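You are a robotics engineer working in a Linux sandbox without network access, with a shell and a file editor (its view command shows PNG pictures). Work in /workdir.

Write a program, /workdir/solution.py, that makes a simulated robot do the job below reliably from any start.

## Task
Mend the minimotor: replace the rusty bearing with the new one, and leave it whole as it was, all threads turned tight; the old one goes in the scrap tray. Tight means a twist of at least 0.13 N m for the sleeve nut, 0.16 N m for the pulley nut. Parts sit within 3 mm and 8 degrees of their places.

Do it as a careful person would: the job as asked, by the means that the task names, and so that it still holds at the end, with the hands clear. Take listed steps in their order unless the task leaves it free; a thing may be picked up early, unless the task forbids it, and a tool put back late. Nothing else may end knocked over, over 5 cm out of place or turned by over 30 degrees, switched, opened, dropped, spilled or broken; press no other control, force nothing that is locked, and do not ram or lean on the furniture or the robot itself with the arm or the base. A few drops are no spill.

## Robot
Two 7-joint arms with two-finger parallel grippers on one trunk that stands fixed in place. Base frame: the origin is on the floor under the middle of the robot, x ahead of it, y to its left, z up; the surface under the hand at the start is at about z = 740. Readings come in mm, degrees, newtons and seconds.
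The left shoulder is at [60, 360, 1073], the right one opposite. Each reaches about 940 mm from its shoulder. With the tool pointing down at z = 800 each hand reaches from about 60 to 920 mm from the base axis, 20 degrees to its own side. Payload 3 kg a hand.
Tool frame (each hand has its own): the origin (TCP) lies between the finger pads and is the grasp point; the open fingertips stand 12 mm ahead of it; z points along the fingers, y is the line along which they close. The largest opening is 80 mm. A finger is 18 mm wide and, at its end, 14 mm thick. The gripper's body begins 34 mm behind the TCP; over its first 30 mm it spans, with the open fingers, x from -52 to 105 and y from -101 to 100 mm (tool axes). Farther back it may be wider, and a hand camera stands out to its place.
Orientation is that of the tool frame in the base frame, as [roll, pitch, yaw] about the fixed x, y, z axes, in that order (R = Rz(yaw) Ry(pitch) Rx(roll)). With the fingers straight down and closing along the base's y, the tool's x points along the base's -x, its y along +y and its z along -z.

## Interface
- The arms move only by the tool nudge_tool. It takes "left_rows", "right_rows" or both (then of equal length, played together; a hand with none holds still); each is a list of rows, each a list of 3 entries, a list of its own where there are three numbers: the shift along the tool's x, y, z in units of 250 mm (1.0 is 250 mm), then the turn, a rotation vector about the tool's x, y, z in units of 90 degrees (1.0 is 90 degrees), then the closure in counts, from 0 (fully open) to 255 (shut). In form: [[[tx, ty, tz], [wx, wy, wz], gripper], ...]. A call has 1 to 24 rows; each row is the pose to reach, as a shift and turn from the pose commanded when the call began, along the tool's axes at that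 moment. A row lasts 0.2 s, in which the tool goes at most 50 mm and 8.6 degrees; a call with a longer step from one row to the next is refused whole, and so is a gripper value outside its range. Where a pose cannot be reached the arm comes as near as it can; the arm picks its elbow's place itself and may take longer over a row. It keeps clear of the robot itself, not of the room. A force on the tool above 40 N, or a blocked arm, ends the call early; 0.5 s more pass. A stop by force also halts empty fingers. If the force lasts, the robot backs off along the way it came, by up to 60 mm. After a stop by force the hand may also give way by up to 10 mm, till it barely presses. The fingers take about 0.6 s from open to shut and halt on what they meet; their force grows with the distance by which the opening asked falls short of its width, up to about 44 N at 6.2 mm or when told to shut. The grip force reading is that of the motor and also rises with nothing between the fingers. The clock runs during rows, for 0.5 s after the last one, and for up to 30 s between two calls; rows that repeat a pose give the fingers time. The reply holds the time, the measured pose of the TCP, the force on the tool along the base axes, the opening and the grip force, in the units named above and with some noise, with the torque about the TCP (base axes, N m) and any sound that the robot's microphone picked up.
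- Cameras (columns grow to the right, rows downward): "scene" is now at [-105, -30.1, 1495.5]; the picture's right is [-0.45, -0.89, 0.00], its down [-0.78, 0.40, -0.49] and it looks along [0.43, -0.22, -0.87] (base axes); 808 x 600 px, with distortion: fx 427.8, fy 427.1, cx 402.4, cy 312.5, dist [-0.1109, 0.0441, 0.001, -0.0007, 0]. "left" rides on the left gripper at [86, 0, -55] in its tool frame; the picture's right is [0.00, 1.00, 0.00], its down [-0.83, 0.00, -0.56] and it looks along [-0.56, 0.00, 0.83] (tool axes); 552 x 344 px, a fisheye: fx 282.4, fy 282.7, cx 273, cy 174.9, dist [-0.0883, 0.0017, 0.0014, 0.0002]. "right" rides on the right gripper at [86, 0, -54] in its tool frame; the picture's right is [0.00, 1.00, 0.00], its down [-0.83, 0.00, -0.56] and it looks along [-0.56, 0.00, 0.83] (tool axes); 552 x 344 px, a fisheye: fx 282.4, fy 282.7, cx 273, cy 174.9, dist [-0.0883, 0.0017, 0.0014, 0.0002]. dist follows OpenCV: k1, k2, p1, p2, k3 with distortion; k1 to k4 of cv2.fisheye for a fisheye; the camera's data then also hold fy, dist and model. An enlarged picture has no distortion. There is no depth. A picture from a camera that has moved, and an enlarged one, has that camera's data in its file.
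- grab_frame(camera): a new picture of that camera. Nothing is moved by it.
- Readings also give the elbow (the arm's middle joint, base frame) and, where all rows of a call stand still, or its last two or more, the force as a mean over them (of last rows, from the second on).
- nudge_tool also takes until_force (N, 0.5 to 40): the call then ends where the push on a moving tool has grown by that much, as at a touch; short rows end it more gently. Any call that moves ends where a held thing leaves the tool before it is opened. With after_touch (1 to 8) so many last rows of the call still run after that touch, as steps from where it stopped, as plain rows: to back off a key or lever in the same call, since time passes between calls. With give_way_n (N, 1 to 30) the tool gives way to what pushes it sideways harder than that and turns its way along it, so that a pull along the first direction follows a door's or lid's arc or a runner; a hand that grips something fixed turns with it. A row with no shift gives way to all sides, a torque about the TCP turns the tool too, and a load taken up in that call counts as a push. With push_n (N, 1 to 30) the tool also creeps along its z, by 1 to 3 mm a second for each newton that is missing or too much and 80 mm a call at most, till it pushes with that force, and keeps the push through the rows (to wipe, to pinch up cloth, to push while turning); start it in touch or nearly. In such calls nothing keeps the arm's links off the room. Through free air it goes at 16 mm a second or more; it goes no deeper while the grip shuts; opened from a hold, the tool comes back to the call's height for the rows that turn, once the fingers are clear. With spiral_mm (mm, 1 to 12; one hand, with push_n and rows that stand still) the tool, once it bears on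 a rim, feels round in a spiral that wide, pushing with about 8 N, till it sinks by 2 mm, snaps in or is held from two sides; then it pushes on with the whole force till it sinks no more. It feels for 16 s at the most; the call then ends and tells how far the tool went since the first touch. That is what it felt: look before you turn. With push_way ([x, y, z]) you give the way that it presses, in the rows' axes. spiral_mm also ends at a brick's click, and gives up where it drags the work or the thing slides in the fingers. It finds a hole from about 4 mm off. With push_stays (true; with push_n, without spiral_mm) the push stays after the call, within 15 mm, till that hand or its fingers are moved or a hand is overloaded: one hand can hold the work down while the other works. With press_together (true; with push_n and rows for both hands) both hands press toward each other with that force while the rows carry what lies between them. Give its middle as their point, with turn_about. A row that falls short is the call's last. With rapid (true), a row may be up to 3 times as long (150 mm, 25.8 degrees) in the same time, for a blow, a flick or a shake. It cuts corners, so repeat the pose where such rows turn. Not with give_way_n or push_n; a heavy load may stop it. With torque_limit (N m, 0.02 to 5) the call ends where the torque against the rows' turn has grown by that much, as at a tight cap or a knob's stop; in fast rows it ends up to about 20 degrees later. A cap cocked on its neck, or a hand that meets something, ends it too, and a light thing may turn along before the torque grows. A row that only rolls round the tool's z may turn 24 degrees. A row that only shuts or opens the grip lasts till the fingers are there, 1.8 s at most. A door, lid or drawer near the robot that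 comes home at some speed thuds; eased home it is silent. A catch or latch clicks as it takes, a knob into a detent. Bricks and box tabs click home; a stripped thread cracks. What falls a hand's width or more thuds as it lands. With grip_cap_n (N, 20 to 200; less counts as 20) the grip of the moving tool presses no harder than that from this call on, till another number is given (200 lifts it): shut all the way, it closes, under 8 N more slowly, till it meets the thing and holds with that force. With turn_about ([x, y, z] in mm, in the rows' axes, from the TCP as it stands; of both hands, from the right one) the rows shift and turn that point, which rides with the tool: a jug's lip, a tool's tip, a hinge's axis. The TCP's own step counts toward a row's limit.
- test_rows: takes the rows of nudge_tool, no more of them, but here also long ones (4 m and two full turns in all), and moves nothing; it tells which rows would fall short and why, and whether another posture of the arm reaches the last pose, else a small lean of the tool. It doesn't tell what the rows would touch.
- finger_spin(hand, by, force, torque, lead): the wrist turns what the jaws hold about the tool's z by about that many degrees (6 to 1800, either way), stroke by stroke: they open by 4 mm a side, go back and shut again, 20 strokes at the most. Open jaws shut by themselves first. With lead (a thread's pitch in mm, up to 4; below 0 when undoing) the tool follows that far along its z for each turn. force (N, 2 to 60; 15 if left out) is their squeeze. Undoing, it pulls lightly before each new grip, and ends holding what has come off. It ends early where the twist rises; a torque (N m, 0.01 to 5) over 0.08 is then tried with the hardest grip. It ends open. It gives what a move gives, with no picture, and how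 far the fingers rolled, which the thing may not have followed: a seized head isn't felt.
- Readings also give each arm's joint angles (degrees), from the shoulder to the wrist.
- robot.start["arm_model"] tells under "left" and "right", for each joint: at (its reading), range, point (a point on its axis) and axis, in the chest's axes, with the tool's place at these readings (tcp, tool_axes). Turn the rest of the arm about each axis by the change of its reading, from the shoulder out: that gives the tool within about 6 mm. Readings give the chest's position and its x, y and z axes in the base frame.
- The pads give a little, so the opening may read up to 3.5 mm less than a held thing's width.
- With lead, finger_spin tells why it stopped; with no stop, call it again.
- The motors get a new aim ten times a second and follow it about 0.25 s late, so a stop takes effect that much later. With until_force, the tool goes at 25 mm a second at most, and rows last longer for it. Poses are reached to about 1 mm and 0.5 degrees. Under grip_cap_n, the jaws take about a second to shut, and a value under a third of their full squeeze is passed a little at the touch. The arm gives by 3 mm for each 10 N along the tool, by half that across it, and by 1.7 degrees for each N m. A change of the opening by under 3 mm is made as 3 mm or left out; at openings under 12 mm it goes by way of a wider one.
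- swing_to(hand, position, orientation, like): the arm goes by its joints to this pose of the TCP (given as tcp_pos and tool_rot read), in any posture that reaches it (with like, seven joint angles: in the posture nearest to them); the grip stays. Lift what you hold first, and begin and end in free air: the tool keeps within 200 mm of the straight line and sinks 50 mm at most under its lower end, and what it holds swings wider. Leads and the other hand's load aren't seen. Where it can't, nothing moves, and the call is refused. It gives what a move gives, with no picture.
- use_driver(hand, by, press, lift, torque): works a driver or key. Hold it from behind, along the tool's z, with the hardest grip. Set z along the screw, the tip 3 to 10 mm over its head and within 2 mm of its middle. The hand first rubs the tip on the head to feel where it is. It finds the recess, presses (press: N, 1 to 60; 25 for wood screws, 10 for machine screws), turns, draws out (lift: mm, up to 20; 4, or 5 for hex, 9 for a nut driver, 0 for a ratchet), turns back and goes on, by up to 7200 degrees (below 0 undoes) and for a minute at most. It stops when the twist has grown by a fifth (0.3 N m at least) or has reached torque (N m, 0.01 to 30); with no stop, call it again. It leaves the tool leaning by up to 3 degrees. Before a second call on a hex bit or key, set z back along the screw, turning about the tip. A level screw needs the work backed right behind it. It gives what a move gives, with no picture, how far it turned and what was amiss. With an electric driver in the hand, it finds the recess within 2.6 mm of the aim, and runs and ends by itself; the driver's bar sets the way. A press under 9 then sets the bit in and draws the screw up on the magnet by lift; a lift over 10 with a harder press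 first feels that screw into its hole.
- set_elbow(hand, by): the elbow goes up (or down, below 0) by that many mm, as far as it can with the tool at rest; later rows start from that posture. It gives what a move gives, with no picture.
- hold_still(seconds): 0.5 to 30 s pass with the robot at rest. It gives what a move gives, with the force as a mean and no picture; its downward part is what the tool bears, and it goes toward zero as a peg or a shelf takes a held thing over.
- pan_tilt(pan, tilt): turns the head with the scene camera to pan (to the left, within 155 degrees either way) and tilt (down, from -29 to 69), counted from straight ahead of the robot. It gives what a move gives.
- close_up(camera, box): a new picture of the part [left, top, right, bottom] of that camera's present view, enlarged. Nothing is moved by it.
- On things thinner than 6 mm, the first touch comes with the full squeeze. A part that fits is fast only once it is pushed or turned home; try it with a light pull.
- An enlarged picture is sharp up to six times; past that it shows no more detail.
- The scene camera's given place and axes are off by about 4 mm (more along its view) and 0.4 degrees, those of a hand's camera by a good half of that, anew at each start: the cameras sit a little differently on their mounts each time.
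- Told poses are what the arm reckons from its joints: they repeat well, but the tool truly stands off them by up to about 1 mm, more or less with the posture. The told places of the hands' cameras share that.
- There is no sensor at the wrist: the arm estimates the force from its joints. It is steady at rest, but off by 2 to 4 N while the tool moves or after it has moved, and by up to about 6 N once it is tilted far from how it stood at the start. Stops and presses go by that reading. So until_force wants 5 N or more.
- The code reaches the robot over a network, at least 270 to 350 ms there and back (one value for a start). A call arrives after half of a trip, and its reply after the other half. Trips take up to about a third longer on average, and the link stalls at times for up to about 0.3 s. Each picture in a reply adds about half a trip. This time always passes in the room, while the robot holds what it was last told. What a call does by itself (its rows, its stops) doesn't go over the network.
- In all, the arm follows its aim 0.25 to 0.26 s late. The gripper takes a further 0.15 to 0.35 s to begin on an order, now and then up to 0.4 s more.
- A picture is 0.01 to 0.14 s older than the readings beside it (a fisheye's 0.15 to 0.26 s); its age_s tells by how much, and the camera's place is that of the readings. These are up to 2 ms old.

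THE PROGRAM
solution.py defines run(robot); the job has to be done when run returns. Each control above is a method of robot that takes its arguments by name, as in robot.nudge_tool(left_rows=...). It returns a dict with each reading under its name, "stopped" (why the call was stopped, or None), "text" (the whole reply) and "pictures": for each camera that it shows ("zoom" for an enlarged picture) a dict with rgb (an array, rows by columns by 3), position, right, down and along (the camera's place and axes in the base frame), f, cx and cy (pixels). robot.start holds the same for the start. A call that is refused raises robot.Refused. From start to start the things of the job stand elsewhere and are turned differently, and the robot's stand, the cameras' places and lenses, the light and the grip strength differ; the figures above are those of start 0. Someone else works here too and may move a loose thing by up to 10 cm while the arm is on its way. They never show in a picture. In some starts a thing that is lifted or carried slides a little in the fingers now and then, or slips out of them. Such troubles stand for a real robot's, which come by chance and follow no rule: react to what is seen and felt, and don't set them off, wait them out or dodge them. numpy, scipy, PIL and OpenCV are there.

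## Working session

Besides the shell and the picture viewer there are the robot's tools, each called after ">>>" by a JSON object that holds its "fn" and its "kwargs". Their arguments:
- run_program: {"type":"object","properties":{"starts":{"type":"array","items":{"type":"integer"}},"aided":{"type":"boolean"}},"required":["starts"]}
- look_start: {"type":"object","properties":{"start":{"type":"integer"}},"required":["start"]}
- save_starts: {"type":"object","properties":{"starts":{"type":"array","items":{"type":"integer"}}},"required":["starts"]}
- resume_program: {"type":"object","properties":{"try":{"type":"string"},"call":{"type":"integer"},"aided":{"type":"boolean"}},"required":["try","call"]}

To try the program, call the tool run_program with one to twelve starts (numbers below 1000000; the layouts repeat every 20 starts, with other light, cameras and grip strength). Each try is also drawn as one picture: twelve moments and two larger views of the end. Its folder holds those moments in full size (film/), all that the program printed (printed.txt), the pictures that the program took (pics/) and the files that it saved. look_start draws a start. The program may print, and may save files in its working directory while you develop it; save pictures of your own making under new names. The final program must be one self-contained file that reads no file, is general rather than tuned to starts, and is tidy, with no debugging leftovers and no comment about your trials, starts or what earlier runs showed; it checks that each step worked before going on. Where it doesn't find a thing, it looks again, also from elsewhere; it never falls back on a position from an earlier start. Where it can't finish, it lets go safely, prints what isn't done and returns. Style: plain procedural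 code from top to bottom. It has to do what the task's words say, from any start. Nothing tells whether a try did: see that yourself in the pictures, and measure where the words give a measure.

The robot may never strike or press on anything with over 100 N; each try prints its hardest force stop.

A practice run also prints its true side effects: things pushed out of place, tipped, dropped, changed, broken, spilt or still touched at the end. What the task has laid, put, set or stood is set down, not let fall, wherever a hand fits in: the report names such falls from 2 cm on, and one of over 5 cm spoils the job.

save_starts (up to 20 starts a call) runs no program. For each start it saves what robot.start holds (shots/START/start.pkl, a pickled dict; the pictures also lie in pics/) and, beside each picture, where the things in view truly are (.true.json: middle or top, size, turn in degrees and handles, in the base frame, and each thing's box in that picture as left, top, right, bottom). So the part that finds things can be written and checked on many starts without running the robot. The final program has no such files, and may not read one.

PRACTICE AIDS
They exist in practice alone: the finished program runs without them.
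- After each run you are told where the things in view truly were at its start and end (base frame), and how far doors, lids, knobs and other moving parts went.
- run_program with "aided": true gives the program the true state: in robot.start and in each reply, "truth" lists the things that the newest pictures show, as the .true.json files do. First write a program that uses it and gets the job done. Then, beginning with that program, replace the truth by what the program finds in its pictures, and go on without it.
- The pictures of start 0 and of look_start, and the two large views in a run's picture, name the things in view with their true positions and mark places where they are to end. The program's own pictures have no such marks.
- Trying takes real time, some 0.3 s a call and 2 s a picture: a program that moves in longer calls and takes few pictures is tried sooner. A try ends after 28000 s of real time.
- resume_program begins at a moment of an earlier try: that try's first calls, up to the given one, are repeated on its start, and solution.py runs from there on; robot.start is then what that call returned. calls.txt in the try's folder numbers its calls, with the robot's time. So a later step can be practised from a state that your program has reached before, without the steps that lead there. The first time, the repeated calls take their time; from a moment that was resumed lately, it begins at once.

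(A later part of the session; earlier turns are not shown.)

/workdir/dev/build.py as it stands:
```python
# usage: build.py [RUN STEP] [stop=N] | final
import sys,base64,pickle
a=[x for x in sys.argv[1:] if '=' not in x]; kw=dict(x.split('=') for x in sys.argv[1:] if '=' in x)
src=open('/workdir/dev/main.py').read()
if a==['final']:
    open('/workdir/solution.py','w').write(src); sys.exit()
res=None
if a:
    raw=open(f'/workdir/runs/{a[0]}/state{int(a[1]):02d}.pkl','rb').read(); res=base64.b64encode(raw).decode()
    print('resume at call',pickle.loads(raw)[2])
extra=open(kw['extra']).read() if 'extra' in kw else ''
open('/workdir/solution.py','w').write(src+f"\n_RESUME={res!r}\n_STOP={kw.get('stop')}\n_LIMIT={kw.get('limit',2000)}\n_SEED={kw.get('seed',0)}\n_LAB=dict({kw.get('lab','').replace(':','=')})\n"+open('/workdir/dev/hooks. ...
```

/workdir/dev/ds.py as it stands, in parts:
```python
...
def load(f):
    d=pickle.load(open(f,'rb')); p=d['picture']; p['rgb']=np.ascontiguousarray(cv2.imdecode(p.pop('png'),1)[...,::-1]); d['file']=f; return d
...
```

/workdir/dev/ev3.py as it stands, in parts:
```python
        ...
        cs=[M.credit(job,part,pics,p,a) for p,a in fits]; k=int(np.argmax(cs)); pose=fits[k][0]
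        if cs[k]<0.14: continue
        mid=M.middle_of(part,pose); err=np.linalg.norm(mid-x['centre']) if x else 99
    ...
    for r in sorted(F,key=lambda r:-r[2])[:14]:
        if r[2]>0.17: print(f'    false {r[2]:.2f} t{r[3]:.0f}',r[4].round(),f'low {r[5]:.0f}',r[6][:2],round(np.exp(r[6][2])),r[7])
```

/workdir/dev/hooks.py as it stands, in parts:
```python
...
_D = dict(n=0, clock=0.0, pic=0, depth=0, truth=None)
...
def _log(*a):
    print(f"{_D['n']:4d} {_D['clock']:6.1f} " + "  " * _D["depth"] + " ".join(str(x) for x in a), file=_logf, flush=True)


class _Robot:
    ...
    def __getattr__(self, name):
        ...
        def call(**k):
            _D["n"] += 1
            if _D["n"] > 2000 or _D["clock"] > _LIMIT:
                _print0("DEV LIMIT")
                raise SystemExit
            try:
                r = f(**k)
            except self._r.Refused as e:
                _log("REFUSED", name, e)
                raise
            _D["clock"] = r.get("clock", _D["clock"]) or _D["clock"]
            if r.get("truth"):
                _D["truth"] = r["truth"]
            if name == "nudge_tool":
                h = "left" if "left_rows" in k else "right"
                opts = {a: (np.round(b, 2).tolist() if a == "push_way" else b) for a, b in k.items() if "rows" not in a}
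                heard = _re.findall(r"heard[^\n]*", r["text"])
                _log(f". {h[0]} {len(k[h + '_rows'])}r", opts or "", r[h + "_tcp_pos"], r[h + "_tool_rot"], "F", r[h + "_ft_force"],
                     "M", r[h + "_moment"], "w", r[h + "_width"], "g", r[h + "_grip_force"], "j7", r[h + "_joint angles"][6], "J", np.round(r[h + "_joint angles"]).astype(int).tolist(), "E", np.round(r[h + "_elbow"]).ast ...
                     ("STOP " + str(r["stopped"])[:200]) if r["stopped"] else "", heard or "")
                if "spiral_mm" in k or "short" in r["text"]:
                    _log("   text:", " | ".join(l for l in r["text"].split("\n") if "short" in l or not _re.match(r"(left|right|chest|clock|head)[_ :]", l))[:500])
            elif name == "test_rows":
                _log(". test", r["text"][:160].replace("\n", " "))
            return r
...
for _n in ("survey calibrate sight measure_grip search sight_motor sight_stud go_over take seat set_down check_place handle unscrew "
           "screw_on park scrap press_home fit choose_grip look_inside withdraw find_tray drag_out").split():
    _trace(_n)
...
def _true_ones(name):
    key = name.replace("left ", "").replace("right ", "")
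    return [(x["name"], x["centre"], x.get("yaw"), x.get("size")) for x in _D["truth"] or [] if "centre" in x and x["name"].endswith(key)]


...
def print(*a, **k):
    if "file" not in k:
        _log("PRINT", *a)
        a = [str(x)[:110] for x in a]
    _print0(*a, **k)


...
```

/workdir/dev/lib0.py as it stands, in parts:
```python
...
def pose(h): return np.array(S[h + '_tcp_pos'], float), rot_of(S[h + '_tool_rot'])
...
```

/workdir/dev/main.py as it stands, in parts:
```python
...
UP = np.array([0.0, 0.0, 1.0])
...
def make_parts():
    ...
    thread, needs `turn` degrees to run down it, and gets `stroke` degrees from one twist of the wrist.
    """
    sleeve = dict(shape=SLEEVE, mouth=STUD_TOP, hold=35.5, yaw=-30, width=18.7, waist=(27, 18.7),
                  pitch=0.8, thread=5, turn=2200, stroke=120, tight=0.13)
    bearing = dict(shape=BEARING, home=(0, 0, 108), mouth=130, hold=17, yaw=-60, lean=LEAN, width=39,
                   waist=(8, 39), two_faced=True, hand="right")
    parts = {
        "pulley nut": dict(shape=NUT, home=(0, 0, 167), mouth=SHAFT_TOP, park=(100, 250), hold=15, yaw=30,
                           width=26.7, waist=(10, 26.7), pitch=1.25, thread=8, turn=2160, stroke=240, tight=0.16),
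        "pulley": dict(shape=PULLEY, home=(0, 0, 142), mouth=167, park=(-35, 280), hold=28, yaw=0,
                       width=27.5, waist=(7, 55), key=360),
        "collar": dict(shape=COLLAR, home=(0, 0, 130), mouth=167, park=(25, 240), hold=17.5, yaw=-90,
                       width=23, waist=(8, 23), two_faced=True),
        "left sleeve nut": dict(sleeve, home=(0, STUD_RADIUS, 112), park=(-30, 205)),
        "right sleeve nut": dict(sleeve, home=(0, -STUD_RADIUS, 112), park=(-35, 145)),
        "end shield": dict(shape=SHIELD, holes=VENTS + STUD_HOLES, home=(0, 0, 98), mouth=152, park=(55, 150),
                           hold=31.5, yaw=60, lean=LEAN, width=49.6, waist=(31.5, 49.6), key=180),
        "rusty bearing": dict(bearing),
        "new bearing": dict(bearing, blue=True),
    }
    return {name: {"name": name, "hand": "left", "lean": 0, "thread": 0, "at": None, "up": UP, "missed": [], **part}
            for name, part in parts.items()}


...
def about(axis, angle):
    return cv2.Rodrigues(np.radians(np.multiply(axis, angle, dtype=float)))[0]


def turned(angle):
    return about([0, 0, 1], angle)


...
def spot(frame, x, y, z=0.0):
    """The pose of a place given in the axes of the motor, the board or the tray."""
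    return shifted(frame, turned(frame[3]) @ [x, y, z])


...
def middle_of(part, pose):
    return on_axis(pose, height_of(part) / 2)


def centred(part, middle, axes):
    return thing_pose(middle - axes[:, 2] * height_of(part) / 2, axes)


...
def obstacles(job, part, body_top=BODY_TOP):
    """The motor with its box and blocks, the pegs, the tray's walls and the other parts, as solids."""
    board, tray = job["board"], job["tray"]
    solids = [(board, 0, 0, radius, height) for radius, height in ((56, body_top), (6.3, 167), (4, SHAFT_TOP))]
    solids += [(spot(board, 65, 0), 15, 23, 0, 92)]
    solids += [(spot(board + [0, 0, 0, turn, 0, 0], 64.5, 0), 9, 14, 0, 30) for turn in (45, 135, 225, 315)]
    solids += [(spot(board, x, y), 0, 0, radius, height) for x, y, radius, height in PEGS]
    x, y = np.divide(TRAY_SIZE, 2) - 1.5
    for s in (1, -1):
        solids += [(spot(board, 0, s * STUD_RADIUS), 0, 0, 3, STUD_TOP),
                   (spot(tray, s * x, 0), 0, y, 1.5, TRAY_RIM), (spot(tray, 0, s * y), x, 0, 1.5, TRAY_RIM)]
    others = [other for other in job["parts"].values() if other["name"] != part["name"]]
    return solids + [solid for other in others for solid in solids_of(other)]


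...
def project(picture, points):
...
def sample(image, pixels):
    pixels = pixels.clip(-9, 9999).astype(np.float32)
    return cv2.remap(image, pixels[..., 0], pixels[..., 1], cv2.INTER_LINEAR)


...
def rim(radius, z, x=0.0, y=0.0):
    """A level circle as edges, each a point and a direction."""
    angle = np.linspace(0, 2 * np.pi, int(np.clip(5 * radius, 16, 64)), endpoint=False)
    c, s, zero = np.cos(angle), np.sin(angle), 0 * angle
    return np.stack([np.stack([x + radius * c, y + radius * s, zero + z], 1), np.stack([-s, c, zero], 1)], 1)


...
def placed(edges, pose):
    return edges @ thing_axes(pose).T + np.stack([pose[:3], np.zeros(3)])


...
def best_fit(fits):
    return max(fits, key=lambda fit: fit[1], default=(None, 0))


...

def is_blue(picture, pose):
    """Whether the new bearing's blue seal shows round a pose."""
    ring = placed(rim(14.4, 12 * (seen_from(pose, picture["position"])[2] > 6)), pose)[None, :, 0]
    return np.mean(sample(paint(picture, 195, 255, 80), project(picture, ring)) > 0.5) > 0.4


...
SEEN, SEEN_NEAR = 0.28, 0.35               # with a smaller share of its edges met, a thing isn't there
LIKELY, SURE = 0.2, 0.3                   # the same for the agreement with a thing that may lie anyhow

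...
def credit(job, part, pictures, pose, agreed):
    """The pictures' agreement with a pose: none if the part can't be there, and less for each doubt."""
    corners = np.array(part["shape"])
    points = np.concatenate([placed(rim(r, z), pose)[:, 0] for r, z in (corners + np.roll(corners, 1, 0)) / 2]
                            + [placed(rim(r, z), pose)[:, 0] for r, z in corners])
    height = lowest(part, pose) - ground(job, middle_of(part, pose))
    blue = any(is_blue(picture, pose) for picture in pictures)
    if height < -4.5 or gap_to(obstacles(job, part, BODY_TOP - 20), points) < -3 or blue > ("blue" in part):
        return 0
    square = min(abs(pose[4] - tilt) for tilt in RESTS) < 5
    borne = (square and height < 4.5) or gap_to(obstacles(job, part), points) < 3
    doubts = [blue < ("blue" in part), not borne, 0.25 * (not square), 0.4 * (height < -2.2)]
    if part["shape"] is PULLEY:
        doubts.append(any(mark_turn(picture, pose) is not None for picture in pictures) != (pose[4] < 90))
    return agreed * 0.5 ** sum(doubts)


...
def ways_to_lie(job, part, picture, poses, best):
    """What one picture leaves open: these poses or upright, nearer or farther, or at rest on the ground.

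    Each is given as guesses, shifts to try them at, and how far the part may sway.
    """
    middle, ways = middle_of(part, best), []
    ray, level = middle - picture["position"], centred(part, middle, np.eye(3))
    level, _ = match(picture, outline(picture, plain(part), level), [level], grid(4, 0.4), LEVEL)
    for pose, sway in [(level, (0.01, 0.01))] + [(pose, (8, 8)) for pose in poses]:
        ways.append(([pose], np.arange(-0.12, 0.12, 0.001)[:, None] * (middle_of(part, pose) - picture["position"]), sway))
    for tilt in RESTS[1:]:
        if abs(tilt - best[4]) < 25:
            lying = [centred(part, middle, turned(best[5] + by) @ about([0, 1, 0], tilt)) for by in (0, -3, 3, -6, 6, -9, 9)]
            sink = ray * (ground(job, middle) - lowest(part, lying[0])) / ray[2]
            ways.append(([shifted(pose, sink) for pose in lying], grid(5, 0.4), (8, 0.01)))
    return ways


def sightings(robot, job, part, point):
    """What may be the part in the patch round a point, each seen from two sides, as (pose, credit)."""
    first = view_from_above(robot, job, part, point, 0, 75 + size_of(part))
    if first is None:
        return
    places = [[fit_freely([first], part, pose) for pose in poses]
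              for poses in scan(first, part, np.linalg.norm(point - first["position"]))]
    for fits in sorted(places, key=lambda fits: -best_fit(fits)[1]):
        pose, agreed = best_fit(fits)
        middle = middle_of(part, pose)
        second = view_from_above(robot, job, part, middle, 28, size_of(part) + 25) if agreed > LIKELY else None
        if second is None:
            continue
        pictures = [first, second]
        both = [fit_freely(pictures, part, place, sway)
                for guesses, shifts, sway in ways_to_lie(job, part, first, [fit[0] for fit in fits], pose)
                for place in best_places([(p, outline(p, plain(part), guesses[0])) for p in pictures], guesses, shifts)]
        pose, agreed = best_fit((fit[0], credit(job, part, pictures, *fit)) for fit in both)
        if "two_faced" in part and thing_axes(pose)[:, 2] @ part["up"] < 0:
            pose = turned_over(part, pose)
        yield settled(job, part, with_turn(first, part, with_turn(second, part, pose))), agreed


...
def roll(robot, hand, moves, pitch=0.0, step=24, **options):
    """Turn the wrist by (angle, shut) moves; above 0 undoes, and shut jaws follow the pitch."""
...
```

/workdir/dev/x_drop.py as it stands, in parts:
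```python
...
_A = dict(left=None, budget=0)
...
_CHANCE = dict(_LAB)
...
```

```bash
cd /workdir/dev; cat > /tmp/edit2.py <<'E'
s=open('/workdir/dev/main.py').read()
def rep(a,b):
    global s
    assert s.count(a)==1,(s.count(a),a)
    s=s.replace(a,b)
rep('''def is_blue(picture, pose):''','''def surface(part, pose):
    corners = np.array(part["shape"])
    return np.concatenate([placed(rim(r, z), pose)[:, 0] for r, z in (corners + np.roll(corners, 1, 0)) / 2])


def tint_fits(picture, part, pose):
    """From 1 down to a quarter, how well the colour at a pose suits the part."""
    points = 0.85 * surface(part, pose) + 0.15 * middle_of(part, pose)
    red, green, blue = np.log(sample(picture["rgb"], project(picture, points[None]))[0].T + 10.0)
    off = np.linalg.norm(np.median([red - green, blue - green], 1) - part["tint"])
    return 0.5 ** np.clip((off - 0.13) / 0.1, 0, 2)


def is_blue(picture, pose):''')
rep('''    corners = np.array(part["shape"])
    points = np.concatenate([placed(rim(r, z), pose)[:, 0] for r, z in (corners + np.roll(corners, 1, 0)) / 2]
                            + [placed(rim(r, z), pose)[:, 0] for r, z in corners])
''','''    points = np.concatenate([surface(part, pose)] + [placed(rim(r, z), pose)[:, 0] for r, z in part["shape"]])
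''')
rep('''not borne, 0.25 * (not square), 0.4 * (height < -2.2)]''','''not borne, 0.25 * (not square), 0.4 * (height < -2.2),
              0.4 * (height > 4.5 and pose[4] > 5)]''')
rep('''    return agreed * 0.5 ** sum(doubts)''','''    return agreed * max(tint_fits(picture, part, pose) for picture in pictures) * 0.5 ** sum(doubts)''')
rep('''    for fits in sorted(places, key=lambda fits: -best_fit(fits)[1]):
''','''    places = [[(pose, agreed * tint_fits(first, part, pose)) for pose, agreed in fits] for fits in places]
    for fits in sorted(places, key=lambda fits: -best_fit(fits)[1]):
''')
rep('''"up": UP, "missed": [], **part}''','''"up": UP, "missed": [], "tint": (-0.02, -0.02), **part}''')
rep('''stroke=240, tight=0.16),''','''stroke=240, tight=0.16,
                           tint=(0.2, -0.76)),''')
rep('''waist=(8, 23), two_faced=True),''','''waist=(8, 23), two_faced=True, tint=(0.37, -0.58)),''')
rep('''"rusty bearing": dict(bearing),''','''"rusty bearing": dict(bearing, tint=(0.24, -0.19)),''')
rep('''LIKELY, SURE = 0.2, 0.3                   #''','''LIKELY, SURE = 0.16, 0.26                 #''')
open('/workdir/dev/main.py','w').write(s)
E
python3 /tmp/edit2.py; sed -i 's/if cs\[k\]<0.14/if cs[k]<0.10/; s/if r\[2\]>0.17/if r[2]>0.14/' ev3.py; python3 ev3.py; python3 - <<'E'
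import pickle
rows=pickle.load(open('/tmp/ev3.pkl','rb'))
for r in rows:
    if r[1] and r[2]<0.3: print(r[0],round(r[2],2),round(r[3]),r[4].round(),round(r[5]),r[6].round(2),r[7])
E
```

```text
collar 23 true credit [0.31 0.38 0.5 ] R/G [0.31 0.37 0.43] B/G [-0.67 -0.59 -0.46] G [ 80.  90. 126.]
new bearing 26 true credit [0.24 0.36 0.52] R/G [-0.12 -0.05  0.09] B/G [-0.1   0.01  0.11] G [ 68.  87. 102.]
    false 0.15 t72 [ 66.   1. 112.] low 91 [-0.1   0.04] 44 31_start11/m177
    false 0.14 t71 [ 60.   1. 123.] low 103 [-0.03 -0.  ] 62 30_start5/m070
pulley 33 true credit [0.27 0.33 0.44] R/G [-0.1  -0.03  0.07] B/G [-0.04 -0.    0.1 ] G [21. 59. 82.]
pulley nut 35 true credit [0.28 0.35 0.53] R/G [0.13 0.2  0.28] B/G [-0.82 -0.76 -0.69] G [ 69. 118. 176.]
rusty bearing 15 true credit [0.11 0.24 0.47] R/G [0.12 0.24 0.36] B/G [-0.31 -0.21 -0.06] G [49. 61. 69.]
    false 0.15 t90 [  99. -325.   24.] low 4 [ 0.12 -0.28] 159 30_start10/m071
    false 0.14 t79 [-132. -312.   23.] low 2 [ 0.1 -0.3] 167 30_start0/m075
sleeve nut 64 true credit [0.16 0.37 0.51] R/G [-0.06 -0.02  0.08] B/G [-0.1  -0.04  0.01] G [101. 137. 186.]
    false 0.27 t90 [52. 37. 13.] low 3 [ 0.03 -0.14] 106 30_start3/m062
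    false 0.24 t177 [  36. -101.   18.] low 1 [ 0.04 -0.11] 22 31_start11/m059
    false 0.21 t178 [  47. -102.   15.] low -2 [ 0.06 -0.15] 22 31_start12/m079
    false 0.21 t0 [49. 44. 95.] low 79 [ 0.22 -0.33] 63 31_start13/m067
    false 0.19 t90 [235. -87.  -8.] low -1 [ 0.   -0.04] 46 31_start13/m178
    false 0.19 t79 [245. -71. -10.] low -1 [ 0.   -0.05] 59 31_start13/m178
    false 0.19 t90 [46. 43. 12.] low 2 [ 0.03 -0.12] 152 31_start18/m126
    false 0.17 t90 [188.   5.  -9.] low -2 [ 0.   -0.03] 39 31_start11/m087
    false 0.17 t90 [37. 51.  9.] low -0 [ 0.03 -0.08] 121 31_start20/m068
    false 0.17 t90 [193.  10.  -6.] low 1 [-0.02 -0.04] 74 31_start11/m087
    false 0.16 t0 [-28. -14. 145.] low 129 [-0.06  0.02] 161 30_start7/m166
    false 0.16 t90 [ 35. -51.  10.] low 1 [ 0.03 -0.12] 131 30_start7/m175
    false 0.15 t0 [ 45. -62. 115.] low 99 [ 0.05 -0.15] 74 31_start13/m067
    false 0.15 t79 [43. 46.  8.] low -1 [ 0.   -0.06] 130 31_start20/m050
pulley 0.27 0 [-26. 180.  11.] 0 [-0.05  0.04  4.41] 30_start7/m271
sleeve nut 0.29 89 [-41. 193.   9.] -1 [-0.02 -0.04  5.08] 30_start9/m129
sleeve nut 0.27 90 [-18. 139.   8.] -2 [-0.01 -0.04  5.02] 31_start13/m041
sleeve nut 0.28 90 [ 60. 160.  11.] 1 [-0.04 -0.    4.91] 31_start20/m092
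rusty bearing 0.2 41 [ -10. -124.   15.] -3 [ 0.33 -0.25  4.11] 30_start3/m088
pulley 0.28 90 [  3. 154.  28.] 0 [ 0.01 -0.04  3.87] 30_start8/m053
new bearing 0.24 0 [ -94. -123.    2.] -4 [-0.02 -0.04  4.39] 30_start9/m064
pulley nut 0.28 91 [ 81. 144.  14.] 0 [ 0.19 -0.71  4.92] 31_start12/m054
sleeve nut 0.16 77 [-17. 137.   7.] -3 [-0.01 -0.04  4.93] 31_start13/m044
sleeve nut 0.27 90 [-19. 139.   9.] -1 [-0.01 -0.03  5.11] 31_start13/m155
rusty bearing 0.29 30 [ -15. -134.   15.] 0 [ 0.31 -0.22  3.95] 31_start15/m073
rusty bearing 0.11 19 [ -13. -134.   11.] -1 [ 0.31 -0.24  3.89] 31_start15/m089
```

```bash
cd /workdir/dev; cat > /tmp/edit3.py <<'E'
s=open('/workdir/dev/main.py').read()
def rep(a,b):
    global s
    assert s.count(a)==1,(s.count(a),a)
    s=s.replace(a,b)
rep("(spot(board, 65, 0), 15, 23, 0, 92)","(spot(board, 65, 0), 11, 19, 4, 92)")
rep("64.5, 0), 9, 14, 0, 30)","64.5, 0), 5, 10, 4, 30)")
rep('''        ways.append(([pose], np.arange(-0.12, 0.12, 0.001)[:, None] * (middle_of(part, pose) - picture["position"]), sway))
''','''        depths = np.arange(-0.12, 0.12, 0.001)[:, None] * (middle_of(part, pose) - picture["position"])
        ways.append(([pose], depths, sway))
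''')
rep('''            lying = [centred(part, middle, turned(best[5] + by) @ about([0, 1, 0], tilt)) for by in (0, -3, 3, -6, 6, -9, 9)]
''','''            lying = [centred(part, middle, turned(best[5] + by) @ about([0, 1, 0], tilt))
                     for by in sorted(range(-9, 10, 3), key=abs)]
''')
open('/workdir/dev/main.py','w').write(s)
E
python3 /tmp/edit3.py; awk 'length>120{print FILENAME": "FNR}' main.py; python3 ev3.py | tail -12
sed -i 's/find_tray drag_out"/find_tray drag_out swing_over"/' hooks.py
python3 - <<'E'
s=open('/workdir/dev/hooks.py').read()
s=s.replace('''            elif name == "test_rows":''','''            elif name == "swing_to":
                h = k["hand"]
                _log(". swing", k, "->", r[h + "_tcp_pos"], r[h + "_tool_rot"], np.round(r[h + "_joint angles"]).astype(int).tolist(), r["stopped"] or "")
            elif name == "test_rows":''')
s=s.replace('''x.get("yaw"), x.get("size")) for x in _D["truth"]''','''x.get("yaw"), "tilt", x.get("tilt")) for x in _D["truth"]''')
open('/workdir/dev/hooks.py','w').write(s)
s=open('/workdir/dev/x_drop.py').read()
s+='''

_press1 = press_home


def press_home(robot, hand):
    if _rnd.random() < _CHANCE.get("flip", 0) and not _A.get("flipped"):
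        _A["flipped"] = True
        _log("FORCED no snap")
        return False
    return _press1(robot, hand)
'''
open('/workdir/dev/x_drop.py','w').write(s)
E
cd /workdir; python3 dev/build.py limit=2600; python3 -c "import solution"; rm -f log.txt
```

```text
main.py: 74
    false 0.21 t178 [  47. -102.   15.] low -2 [ 0.06 -0.15] 22 31_start12/m079
    false 0.21 t0 [49. 44. 95.] low 79 [ 0.22 -0.33] 63 31_start13/m067
    false 0.19 t90 [235. -87.  -8.] low -1 [ 0.   -0.04] 46 31_start13/m178
    false 0.19 t79 [245. -71. -10.] low -1 [ 0.   -0.05] 59 31_start13/m178
    false 0.17 t90 [188.   5.  -9.] low -2 [ 0.   -0.03] 39 31_start11/m087
    false 0.17 t90 [193.  10.  -6.] low 1 [-0.02 -0.04] 74 31_start11/m087
    false 0.16 t0 [-28. -14. 145.] low 129 [-0.06  0.02] 161 30_start7/m166
    false 0.15 t0 [ 45. -62. 115.] low 99 [ 0.05 -0.15] 74 31_start13/m067
    false 0.15 t90 [ 225. -293.   -3.] low 4 [-0.01 -0.06] 85 31_start13/m204
    false 0.15 t87 [193.  -4.  -4.] low 3 [-0.01 -0.03] 47 31_start11/m104
    false 0.14 t0 [-28.  -1. 148.] low 132 [-0.06 -0.01] 148 30_start9/m101
    false 0.14 t0 [ 30.   1. 141.] low 125 [-0.03  0.  ] 123 31_start11/m059
```

>>> {"fn": "run_program", "kwargs": {"starts": [25,26,27,28,29,30,31,32,33,34,35,36], "aided": false}}

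```text
start 25: the program ran to its end; ended at 1192 s after 572 calls; force stops 0; side effects: none; picture: runs/032_start25/film.png
truly, at the start (base frame, mm): end shield middle [555.0, 95.0, 871.0], turned -90.0 degrees; drive pulley middle [555.0, 95.0, 911.0], turned -90.0 degrees; new bearing middle [444.0, -114.0, 763.0], turned -145.0 degrees; sleeve nut middle [555.0, 140.0, 885.0], turned -90.0 degrees; sleeve nut middle [555.0, 50.0, 885.0], turned -90.0 degrees; pulley nut middle [555.0, 95.0, 931.0], turned -90.0 degrees; rebuild scrap top [563.0, -103.0, 761.0], turned -179.0 degrees; minimotor body middle [567.0, 95.0, 846.0], turned -90.0 degrees; scrap tray middle [563.0, -103.0, 768.0], turned -179.0 degrees
truly, at the end (base frame, mm): end shield middle [555.0, 96.0, 871.0], turned -89.0 degrees; drive pulley middle [555.0, 97.0, 911.0], turned -89.0 degrees; new bearing middle [555.0, 96.0, 871.0], turned -144.0 degrees; sleeve nut middle [554.0, 141.0, 885.0], turned 8.0 degrees; sleeve nut middle [555.0, 51.0, 885.0], turned -2.0 degrees; pulley nut middle [555.0, 96.0, 931.0], turned 152.0 degrees; rusty bearing middle [559.0, -108.0, 767.0], turned -30.0 degrees; rebuild scrap top [563.0, -102.0, 761.0], turned -179.0 degrees
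the left sleeve nut slipped out; trying again
the end shield slipped out; trying again
The minimotor has its new bearing and is whole again.
calls 572 clock 1191.7

start 26: the program ran to its end; ended at 1166 s after 534 calls; force stops 0; side effects: none; picture: runs/032_start26/film.png
truly, at the start (base frame, mm): end shield middle [555.0, 145.0, 871.0], turned -90.0 degrees; drive pulley middle [555.0, 145.0, 911.0], turned -90.0 degrees; new bearing middle [564.0, 16.0, 763.0], turned -102.0 degrees; sleeve nut middle [555.0, 190.0, 885.0], turned -90.0 degrees; sleeve nut middle [555.0, 100.0, 885.0], turned -90.0 degrees; pulley nut middle [555.0, 145.0, 931.0], turned -90.0 degrees; rebuild scrap top [444.0, -21.0, 761.0], turned -33.0 degrees; minimotor leaflet middle [835.0, -28.0, 873.0], turned -100.0 degrees; minimotor body middle [567.0, 145.0, 846.0], turned -90.0 degrees
truly, at the end (base frame, mm): end shield middle [556.0, 147.0, 871.0], turned -90.0 degrees; drive pulley middle [555.0, 147.0, 911.0], turned -90.0 degrees; new bearing middle [555.0, 146.0, 871.0], turned -102.0 degrees; sleeve nut middle [556.0, 191.0, 885.0], turned 4.0 degrees; sleeve nut middle [554.0, 101.0, 885.0], turned 0.0 degrees; pulley nut middle [555.0, 146.0, 931.0], turned 133.0 degrees; rusty bearing middle [439.0, -21.0, 767.0], turned -60.0 degrees; rebuild scrap top [444.0, -20.0, 761.0], turned -33.0 degrees
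The minimotor has its new bearing and is whole again.
calls 534 clock 1165.7

start 27: the program ran to its end; ended at 1119 s after 512 calls; force stops 0; side effects: none; picture: runs/032_start27/film.png
truly, at the start (base frame, mm): end shield middle [455.0, 145.0, 871.0], turned -90.0 degrees; drive pulley middle [455.0, 145.0, 911.0], turned -90.0 degrees; new bearing middle [430.0, -5.0, 763.0], turned 45.0 degrees; sleeve nut middle [455.0, 190.0, 885.0], turned -90.0 degrees; sleeve nut middle [455.0, 100.0, 885.0], turned -90.0 degrees; pulley nut middle [455.0, 145.0, 931.0], turned -90.0 degrees; rebuild scrap top [450.0, -110.0, 761.0], turned -90.0 degrees; minimotor leaflet middle [743.0, 28.0, 873.0], turned -97.0 degrees; minimotor body middle [467.0, 145.0, 846.0], turned -90.0 degrees; bearing kit board middle [445.0, 145.0, 763.0], turned -90.0 degrees; scrap tray middle [450.0, -110.0, 768.0], turned -90.0 degrees; shop towel middle [696.0, -383.0, 756.0], its own corners [[722.0, -404.0, 741.0], [756.0, -316.0, 772.0], [716.0, -275.0, 741.0], [597.0, -489.0, 741.0]], 27% lying open
truly, at the end (base frame, mm): end shield middle [455.0, 146.0, 871.0], turned -90.0 degrees; shaft collar middle [455.0, 146.0, 893.0], turned -92.0 degrees; drive pulley middle [455.0, 146.0, 911.0], turned -91.0 degrees; new bearing middle [455.0, 146.0, 871.0], turned 163.0 degrees; sleeve nut middle [455.0, 191.0, 885.0], turned -2.0 degrees; sleeve nut middle [455.0, 101.0, 885.0], turned 3.0 degrees; pulley nut middle [455.0, 146.0, 931.0], turned 154.0 degrees; rusty bearing middle [450.0, -111.0, 767.0], turned -104.0 degrees; rebuild scrap top [450.0, -110.0, 761.0], turned -90.0 degrees; crumpled work shirt middle [679.0, 632.0, 786.0],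 its own corners (two of the hem, then the upper outer ends) [[636.0, 533.0, 742.0], [655.0, 565.0, 741.0], [719.0, 535.0, 771.0], [705.0, 536.0, 744.0]], the middle of its top edge [700.0, 690.0, 819.0], 13% lying open; scrap tray middle [450.0, -110.0, 768.0], turned -90.0 degrees
The minimotor has its new bearing and is whole again.
calls 512 clock 1118.9

start 28: the program ran to its end; ended at 1306 s after 638 calls; force stops 0; side effects: none; picture: runs/032_start28/film.png
truly, at the start (base frame, mm): end shield middle [455.0, -5.0, 871.0], turned -90.0 degrees; drive pulley middle [455.0, -5.0, 911.0], turned -90.0 degrees; new bearing middle [335.0, -152.0, 763.0], turned 48.0 degrees; sleeve nut middle [455.0, 40.0, 885.0], turned -90.0 degrees; sleeve nut middle [455.0, -50.0, 885.0], turned -90.0 degrees; pulley nut middle [455.0, -5.0, 931.0], turned -90.0 degrees; rebuild scrap top [509.0, -148.0, 761.0], turned 21.0 degrees; crumpled work shirt middle [679.0, 482.0, 786.0], its own corners (two of the hem, then the upper outer ends) [[636.0, 384.0, 742.0], [654.0, 415.0, 741.0], [718.0, 385.0, 771.0], [704.0, 386.0, 744.0]], the middle of its top edge [700.0, 540.0, 819.0], 13% lying open
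truly, at the end (base frame, mm): end shield middle [456.0, -3.0, 871.0], turned -89.0 degrees; shaft collar middle [456.0, -4.0, 893.0], turned -89.0 degrees; drive pulley middle [456.0, -4.0, 911.0], turned -89.0 degrees; new bearing middle [456.0, -4.0, 871.0], turned 45.0 degrees; sleeve nut middle [455.0, 41.0, 885.0], turned 4.0 degrees; sleeve nut middle [456.0, -49.0, 885.0], turned 25.0 degrees; pulley nut middle [456.0, -4.0, 931.0], turned 135.0 degrees; rusty bearing middle [508.0, -144.0, 767.0], turned -45.0 degrees; rebuild scrap top [510.0, -147.0, 761.0], turned 21.0 degrees; crumpled work shirt middle [679.0, 482.0, 786.0], its own corners (two of the hem, then the upper outer ends) [[636.0, 384.0, 742.0], [654.0, 415.0, 741.0], [718.0, 385.0, 771.0], [704.0, 386.0, 744.0]], the middle of its top edge [700.0, 540.0, 819.0], 13% lying open
the right sleeve nut slipped out; trying again
The minimotor has its new bearing and is whole again.
calls 638 clock 1305.5

start 29: the program ran to its end; ended at 1163 s after 513 calls; force stops 0; side effects: none; picture: runs/032_start29/film.png
truly, at the start (base frame, mm): end shield middle [505.0, 195.0, 871.0], turned -90.0 degrees; drive pulley middle [505.0, 195.0, 911.0], turned -90.0 degrees; new bearing middle [411.0, 71.0, 763.0], turned 95.0 degrees; sleeve nut middle [505.0, 240.0, 885.0], turned -90.0 degrees; sleeve nut middle [505.0, 150.0, 885.0], turned -90.0 degrees; pulley nut middle [505.0, 195.0, 931.0], turned -90.0 degrees; rebuild scrap top [500.0, -60.0, 761.0], turned -90.0 degrees; minimotor body middle [517.0, 195.0, 846.0], turned -90.0 degrees; scrap tray middle [500.0, -60.0, 768.0], turned -90.0 degrees; bearing kit board middle [495.0, 195.0, 763.0], turned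 -90.0 degrees
truly, at the end (base frame, mm): end shield middle [506.0, 197.0, 871.0], turned -91.0 degrees; drive pulley middle [505.0, 197.0, 911.0], turned -91.0 degrees; new bearing middle [505.0, 196.0, 871.0], turned 88.0 degrees; sleeve nut middle [506.0, 241.0, 885.0], turned 3.0 degrees; sleeve nut middle [504.0, 151.0, 885.0], turned 1.0 degrees; pulley nut middle [505.0, 196.0, 931.0], turned 120.0 degrees; rusty bearing middle [495.0, -66.0, 767.0], turned -105.0 degrees; rebuild scrap top [500.0, -59.0, 761.0], turned -90.0 degrees; scrap tray middle [500.0, -59.0, 768.0], turned -90.0 degrees; crumpled work shirt middle [728.0, 682.0, 786.0], its own corners (two of the hem, then the upper outer ends) [[686.0, 584.0, 742.0], [704.0, 615.0, 741.0], [768.0, 585.0, 771.0], [754.0, 586.0, 744.0]], the middle of its top edge [750.0, 740.0, 819.0], 13% lying open
The minimotor has its new bearing and is whole again.
calls 513 clock 1162.4

start 30: the program ran to its end; ended at 1201 s after 549 calls; force stops 0; side effects: none; picture: runs/032_start30/film.png
truly, at the start (base frame, mm): end shield middle [455.0, 195.0, 871.0], turned -90.0 degrees; drive pulley middle [455.0, 195.0, 911.0], turned -90.0 degrees; new bearing middle [473.0, 41.0, 763.0], turned 45.0 degrees; sleeve nut middle [455.0, 240.0, 885.0], turned -90.0 degrees; sleeve nut middle [455.0, 150.0, 885.0], turned -90.0 degrees; pulley nut middle [455.0, 195.0, 931.0], turned -90.0 degrees; rebuild scrap top [450.0, -60.0, 761.0], turned -90.0 degrees
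truly, at the end (base frame, mm): end shield middle [454.0, 194.0, 871.0], turned -90.0 degrees; shaft collar middle [455.0, 194.0, 893.0], turned -89.0 degrees; drive pulley middle [454.0, 194.0, 911.0], turned -89.0 degrees; new bearing middle [455.0, 194.0, 871.0], turned 29.0 degrees; sleeve nut middle [455.0, 239.0, 885.0], turned 6.0 degrees; sleeve nut middle [455.0, 149.0, 885.0], turned 1.0 degrees; pulley nut middle [455.0, 194.0, 931.0], turned 135.0 degrees; rusty bearing middle [449.0, -60.0, 767.0], turned 60.0 degrees; rebuild scrap top [450.0, -60.0, 761.0], turned -90.0 degrees; crumpled work shirt middle [679.0, 682.0, 786.0], its own corners (two of the hem, then the upper outer ends) [[636.0, 583.0, 742.0], [655.0, 615.0, 741.0], [719.0, 585.0, 771.0], [705.0, 586.0, 744.0]], the middle of its top edge [700.0, 740.0, 819.0], 13% lying open; scrap tray middle [450.0, -60.0, 768.0], turned -90.0 degrees
The minimotor has its new bearing and is whole again.
calls 549 clock 1200.6

start 31: the program ran to its end; ended at 726 s after 371 calls; force stops 0; side effects: none; picture: runs/032_start31/film.png
truly, at the start (base frame, mm): end shield middle [455.0, 95.0, 871.0], turned -90.0 degrees; drive pulley middle [455.0, 95.0, 911.0], turned -90.0 degrees; new bearing middle [490.0, -10.0, 763.0], turned -173.0 degrees; sleeve nut middle [455.0, 140.0, 885.0], turned -90.0 degrees; sleeve nut middle [455.0, 50.0, 885.0], turned -90.0 degrees; pulley nut middle [455.0, 95.0, 931.0], turned -90.0 degrees; rebuild scrap top [404.0, -118.0, 761.0], turned 121.0 degrees; minimotor leaflet middle [722.0, -3.0, 873.0], turned -90.0 degrees; scrap tray middle [404.0, -118.0, 768.0], turned 121.0 degrees; minimotor body middle [467.0, 95.0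, 846.0], turned -90.0 degrees
truly, at the end (base frame, mm): end shield middle [509.0, 244.0, 773.0], turned -90.0 degrees; shaft collar middle [479.0, 336.0, 763.0], turned -101.0 degrees; drive pulley middle [419.0, 375.0, 769.0], turned -89.0 degrees; new bearing middle [490.0, -10.0, 763.0], turned -172.0 degrees; sleeve nut middle [424.0, 300.0, 773.0], turned 42.0 degrees; sleeve nut middle [419.0, 240.0, 773.0], turned 44.0 degrees; pulley nut middle [554.0, 345.0, 764.0], turned 162.0 degrees; rusty bearing middle [454.0, 95.0, 872.0], turned -91.0 degrees; rebuild scrap top [404.0, -118.0, 761.0], turned 121.0 degrees; crumpled work shirt middle [679.0, 582.0, 786.0], its own corners (two of the hem, then the upper outer ends) [[636.0, 483.0, 742.0], [655.0, 515.0, 741.0], [719.0, 485.0, 771.0], [705.0, 486.0, 744.0]], the middle of its top edge [700.0, 640.0, 819.0], 13% lying open; scrap tray middle [404.0, -118.0, 768.0], turned 121.0 degrees
the rusty bearing slipped out; trying again
Stopped: the right hand was stopped on its way. Not done: scrap the rusty bearing, press on the new bearing, l
calls 371 clock 725.6

start 32: the program ran to its end; ended at 1133 s after 540 calls; force stops 0; side effects: none; picture: runs/032_start32/film.png
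truly, at the start (base frame, mm): end shield middle [455.0, 45.0, 871.0], turned -90.0 degrees; drive pulley middle [455.0, 45.0, 911.0], turned -90.0 degrees; new bearing middle [501.0, -59.0, 763.0], turned -12.0 degrees; sleeve nut middle [455.0, 90.0, 885.0], turned -90.0 degrees; sleeve nut middle [455.0, 0.0, 885.0], turned -90.0 degrees; pulley nut middle [455.0, 45.0, 931.0], turned -90.0 degrees; rebuild scrap top [450.0, -210.0, 761.0], turned -90.0 degrees; minimotor body middle [467.0, 45.0, 846.0], turned -90.0 degrees; minimotor leaflet middle [758.0, -30.0, 873.0], turned -84.0 degrees; scrap tray middle [450.0, -210.0, 768.0], turned -90.0 degrees
truly, at the end (base frame, mm): end shield middle [456.0, 45.0, 871.0], turned -89.0 degrees; shaft collar middle [456.0, 45.0, 893.0], turned -89.0 degrees; drive pulley middle [456.0, 45.0, 911.0], turned -89.0 degrees; new bearing middle [456.0, 45.0, 871.0], turned -12.0 degrees; sleeve nut middle [455.0, 90.0, 885.0], turned 0.0 degrees; sleeve nut middle [456.0, 0.0, 885.0], turned -2.0 degrees; pulley nut middle [456.0, 45.0, 931.0], turned 152.0 degrees; rusty bearing middle [454.0, -208.0, 767.0], turned -121.0 degrees; rebuild scrap top [451.0, -210.0, 761.0], turned -90.0 degrees; crumpled work shirt middle [679.0, 532.0, 786.0], its own corners (two of the hem, then the upper outer ends) [[636.0, 434.0, 742.0], [654.0, 465.0, 741.0], [718.0, 435.0, 771.0], [704.0, 436.0, 744.0]], the middle of its top edge [700.0, 590.0, 819.0], 13% lying open; scrap tray middle [451.0, -210.0, 768.0], turned -90.0 degrees
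The minimotor has its new bearing and is whole again.
calls 540 clock 1132.7

start 33: the program ran to its end; ended at 634 s after 308 calls; force stops 0; side effects: none; picture: runs/032_start33/film.png
truly, at the start (base frame, mm): end shield middle [455.0, 195.0, 871.0], turned -90.0 degrees; drive pulley middle [455.0, 195.0, 911.0], turned -90.0 degrees; new bearing middle [528.0, 94.0, 763.0], turned -155.0 degrees; sleeve nut middle [455.0, 240.0, 885.0], turned -90.0 degrees; sleeve nut middle [455.0, 150.0, 885.0], turned -90.0 degrees; pulley nut middle [455.0, 195.0, 931.0], turned -90.0 degrees; rebuild scrap top [450.0, -60.0, 761.0], turned -90.0 degrees; minimotor leaflet middle [751.0, 9.0, 873.0], turned -97.0 degrees; minimotor body middle [467.0, 195.0, 846.0], turned -90.0 degrees; scrap tray middle [450.0, -60.0, 768.0], turned -90.0 degrees
truly, at the end (base frame, mm): end shield middle [510.0, 345.0, 773.0], turned -90.0 degrees; shaft collar middle [478.0, 437.0, 763.0], turned -90.0 degrees; drive pulley middle [420.0, 475.0, 769.0], turned -90.0 degrees; new bearing middle [528.0, 94.0, 763.0], turned -155.0 degrees; sleeve nut middle [425.0, 401.0, 773.0], turned 23.0 degrees; sleeve nut middle [420.0, 341.0, 773.0], turned 42.0 degrees; pulley nut middle [555.0, 445.0, 764.0], turned 136.0 degrees; rusty bearing middle [452.0, -68.0, 767.0], turned 60.0 degrees; rebuild scrap top [450.0, -60.0, 761.0], turned -90.0 degrees; crumpled work shirt middle [678.0, 682.0, 786.0], its own corners (two of the hem, then the upper outer ends) [[636.0, 584.0, 742.0], [654.0, 615.0, 741.0], [718.0, 585.0, 771.0], [704.0, 586.0, 744.0]], the middle of its top edge [700.0, 740.0, 819.0], 13% lying open; scrap tray middle [450.0,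 -60.0, 768.0], turned -90.0 degrees
Stopped: the right hand was stopped on its way. Not done: press on the new bearing, look at the new bearing, p
calls 308 clock 633.5

start 34: the program ran to its end; ended at 725 s after 415 calls; force stops 0; side effects: none; picture: runs/032_start34/film.png
truly, at the start (base frame, mm): end shield middle [455.0, 95.0, 871.0], turned -90.0 degrees; drive pulley middle [455.0, 95.0, 911.0], turned -90.0 degrees; new bearing middle [332.0, 28.0, 763.0], turned -90.0 degrees; sleeve nut middle [455.0, 140.0, 885.0], turned -90.0 degrees; sleeve nut middle [455.0, 50.0, 885.0], turned -90.0 degrees; pulley nut middle [455.0, 95.0, 931.0], turned -90.0 degrees; rebuild scrap top [370.0, -131.0, 761.0], turned 24.0 degrees; minimotor leaflet middle [735.0, -84.0, 873.0], turned -90.0 degrees; minimotor body middle [467.0, 95.0, 846.0], turned -90.0 degrees
truly, at the end (base frame, mm): end shield middle [455.0, 97.0, 871.0], turned -82.0 degrees; shaft collar middle [480.0, 336.0, 763.0], turned -84.0 degrees; drive pulley middle [419.0, 375.0, 769.0], turned -90.0 degrees; new bearing middle [332.0, 28.0, 763.0], turned -90.0 degrees; sleeve nut middle [449.0, 141.0, 885.0], turned -75.0 degrees; sleeve nut middle [461.0, 52.0, 885.0], turned -82.0 degrees; pulley nut middle [555.0, 346.0, 764.0], turned -97.0 degrees; rebuild scrap top [370.0, -131.0, 761.0], turned 24.0 degrees; crumpled work shirt middle [678.0, 582.0, 786.0], its own corners (two of the hem, then the upper outer ends) [[636.0, 484.0, 742.0], [654.0, 515.0, 741.0], [718.0, 485.0, 771.0], [704.0, 486.0, 744.0]], the middle of its top edge [700.0, 640.0, 819.0], 13% lying open; scrap tray middle [370.0, -131.0, 768.0], turned 24.0 degrees
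the left sleeve nut slipped out; trying again
the left sleeve nut slipped out; trying again
the left sleeve nut slipped out; trying again
the left sleeve nut slipped out; trying again
the left sleeve nut slipped out; trying again
the left sleeve nut slipped out; trying again
the left sleeve nut slipped out; trying again
the left sleeve nut slipped out; trying again
the left sleeve nut slipped out; trying again
the left sleeve nut slipped out; trying again
the left sleeve nut slipped out; trying again
the left sleeve nut slipped out; trying again
Stopped: the left sleeve nut got away again and again. Not done: take off the left sleeve nut, take off the ri
calls 415 clock 724.7

start 35: the program ran to its end; ended at 1461 s after 801 calls; force stops 0; side effects: none; picture: runs/032_start35/film.png
truly, at the start (base frame, mm): end shield middle [455.0, 45.0, 871.0], turned -90.0 degrees; drive pulley middle [455.0, 45.0, 911.0], turned -90.0 degrees; new bearing middle [441.0, -111.0, 763.0], turned 141.0 degrees; sleeve nut middle [455.0, 90.0, 885.0], turned -90.0 degrees; sleeve nut middle [455.0, 0.0, 885.0], turned -90.0 degrees; pulley nut middle [455.0, 45.0, 931.0], turned -90.0 degrees; rebuild scrap top [450.0, -210.0, 761.0], turned -90.0 degrees; minimotor leaflet middle [730.0, -145.0, 873.0], turned -85.0 degrees; minimotor body middle [467.0, 45.0, 846.0], turned -90.0 degrees; crumpled work shirt middle [679.0, 532.0, 786.0], its own corners (two of the hem, then the upper outer ends) [[636.0, 434.0, 742.0], [654.0, 465.0, 741.0], [718.0, 435.0, 771.0], [704.0, 436.0, 744.0]], the middle of its top edge [700.0, 590.0, 819.0], 13% lying open; scrap tray middle [450.0, -210.0, 768.0], turned -90.0 degrees
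truly, at the end (base frame, mm): end shield middle [455.0, 44.0, 871.0], turned -90.0 degrees; shaft collar middle [456.0, 44.0, 893.0], turned -120.0 degrees; drive pulley middle [456.0, 44.0, 911.0], turned -90.0 degrees; sleeve nut middle [456.0, 89.0, 885.0], turned -16.0 degrees; sleeve nut middle [456.0, -1.0, 885.0], turned -115.0 degrees; pulley nut middle [456.0, 44.0, 931.0], turned 152.0 degrees; rusty bearing middle [455.0, -211.0, 767.0], turned -120.0 degrees; rebuild scrap top [451.0, -210.0, 761.0], turned -90.0 degrees; crumpled work shirt middle [679.0, 532.0, 786.0], its own corners (two of the hem, then the upper outer ends) [[636.0, 434.0, 742.0], [654.0, 465.0, 741.0], [718.0, 435.0, 771.0], [704.0, 436.0, 744.0]], the middle of its top edge [700.0, 590.0, 819.0], 13% lying open; scrap tray middle [451.0, -210.0, 768.0], turned -90.0 degrees
The minimotor has its new bearing and is whole again.
calls 801 clock 1460.8

start 36: the program ran to its end; ended at 1317 s after 641 calls; force stops 0; side effects: none; picture: runs/032_start36/film.png
truly, at the start (base frame, mm): end shield middle [455.0, 95.0, 871.0], turned -90.0 degrees; drive pulley middle [455.0, 95.0, 911.0], turned -90.0 degrees; new bearing middle [469.0, -20.0, 763.0], turned -136.0 degrees; sleeve nut middle [455.0, 140.0, 885.0], turned -90.0 degrees; sleeve nut middle [455.0, 50.0, 885.0], turned -90.0 degrees; pulley nut middle [455.0, 95.0, 931.0], turned -90.0 degrees; rebuild scrap top [450.0, -160.0, 761.0], turned -90.0 degrees; minimotor body middle [467.0, 95.0, 846.0], turned -90.0 degrees; minimotor leaflet middle [717.0, -24.0, 873.0], turned -87.0 degrees
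truly, at the end (base frame, mm): end shield middle [454.0, 94.0, 871.0], turned -91.0 degrees; shaft collar middle [455.0, 95.0, 893.0], turned -90.0 degrees; drive pulley middle [455.0, 95.0, 911.0], turned -91.0 degrees; new bearing middle [455.0, 95.0, 871.0], turned -137.0 degrees; sleeve nut middle [455.0, 140.0, 885.0], turned 4.0 degrees; sleeve nut middle [454.0, 50.0, 885.0], turned -23.0 degrees; pulley nut middle [455.0, 95.0, 931.0], turned 161.0 degrees; rusty bearing middle [452.0, -165.0, 767.0], turned -105.0 degrees; rebuild scrap top [450.0, -160.0, 761.0], turned -90.0 degrees; crumpled work shirt middle [678.0, 582.0, 786.0], its own corners (two of the hem, then the upper outer ends) [[636.0, 484.0, 742.0], [654.0, 515.0, 741.0], [718.0, 485.0, 771.0], [704.0, 486.0, 744.0]], the middle of its top edge [700.0, 640.0, 819.0], 13% lying open; scrap tray middle [450.0, -160.0, 768.0], turned -90.0 degrees
the end shield slipped out; trying again
the right sleeve nut slipped out; trying again
The minimotor has its new bearing and is whole again.
calls 641 clock 1316.4
```

```bash
cd /workdir; for s in 31 33; do n=$(grep -n "stopped on its way" runs/032_start$s/log.txt | head -1 | cut -d: -f1); sed -n "$((n-12)),$((n))p" runs/032_start$s/log.txt | sed -E 's/ M \[[^]]*\]//; s/ +/ /g' | cut -c1-300; echo; done
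```

```text
 356 693.7 . test right hand would fall short: row 4, 5, 6, 7, 8 (row 4: the arm is stretched; short by 14.0 mm and 6.0 degrees; no clear posture reaches the last pose from here;
 357 693.7 . test right hand would fall short: row 4, 5, 6, 7, 8 (row 4: the arm is stretched; short by 34.0 mm and 11.0 degrees; no clear posture reaches the last pose from here
 358 693.7 . test right hand would fall short: row 4, 5, 6, 7, 8 (row 4: the arm is stretched; short by 25.0 mm and 10.0 degrees; no clear posture reaches the last pose from here
 359 693.7 . test right hand would fall short: row 4, 5, 6, 7, 8 (row 4: the arm is stretched; short by 30.0 mm and 12.0 degrees; no clear posture reaches the last pose from here
 360 693.7 . test every row is in reach
 361 705.2 . r 7r [624.1, -154.4, 986.7] [-179.8, -34.1, 90.1] F [0.0, -0.4, 2.0] w 80.0 g 0.1 j7 85.2 J [-39, 20, 55, 120, 25, 42, 85] E [223, -404, 1352] 
 362 705.2 view m070 slant 0 rel [ 170.41 -209.67 0. ] []
 363 705.2 . test every row is in reach
 364 711.1 . r 17r [297.6, 286.0, 985.4] [-179.9, -34.0, 149.6] F [-1.6, -0.3, 1.6] w 80.0 g 0.0 j7 94.0 J [19, 43, 54, 95, 1, 54, 94] E [274, -215, 1273] 
 365 711.1 view m071 slant 0 rel [-190.41 209.63 0. ] []
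 366 711.1 . test every row is in reach
 367 717.1 . r 14r [297.3, -113.9, 985.6] [179.8, -33.7, 150.5] F [-1.9, -1.7, 1.6] w 80.0 g 0.0 j7 69.4 J [-90, 37, 121, 155, 1, 59, 69] E [129, -515, 1352] STOP stopped in row 14 (right hand): the arm was blocked (forearm on something outside); the commanded pose is now the measured one 
 367 717.1 ! search Trouble the right hand was stopped on its way

 297 616.1 . r 4r [648.7, -150.6, 986.9] [-179.9, -5.9, -135.0] F [-3.2, -0.2, 0.9] w 79.7 g 0.0 j7 -9.4 J [-20, 29, 47, 101, -25, 67, -9] E [269, -373, 1324] 
 298 616.1 view m054 slant 28 rel [ 250.68 -289.63 -2.51] []
 298 616.1 SIGHTING s054 new bearing credit 0.03 pose [693.37 -91.23 759.96 -10.97 90. -10.97] middle [699.26 -92.37 759.96] cpu 5.3
 299 616.1 . test every row is in reach
 300 620.5 . r 5r [647.1, -167.4, 987.3] [-179.9, -6.0, -105.2] F [0.3, 1.4, -0.5] w 79.7 g 0.0 j7 -37.6 J [-25, 27, 51, 105, -29, 64, -38] E [261, -384, 1329] 
 301 620.5 view m055 slant 28 rel [ 213.88 -285.7 -3.36] []
 301 620.5 SIGHTING s055 new bearing credit 0.02 pose [666.86 -89.94 762.79 0. 0. 0. ] middle [666.86 -89.94 768.79] cpu 6.6
 302 620.5 . test every row is in reach
 303 624.6 . r 5r [625.3, -115.7, 987.6] [-179.9, -34.2, -89.8] F [-3.2, -1.6, 2.0] w 79.7 g 0.0 j7 -37.1 J [-3, 35, 45, 92, -49, 91, -37] E [292, -315, 1298] 
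 304 624.6 view m056 slant 0 rel [ 170.54 -349.74 0. ] []
 305 624.6 . test every row is in reach
 306 629.3 . r 7r [657.5, -277.3, 986.7] [179.7, -11.3, -113.7] F [-1.7, -0.2, 1.1] w 79.7 g 0.0 j7 -40.5 J [-26, 23, 41, 106, -26, 66, -40] E [246, -391, 1340] STOP stopped in row 7 (right hand): the arm was blocked (forearm on something outside); the commanded pose is now the measured one 
 306 629.3 ! search Trouble the right hand was stopped on its way
```

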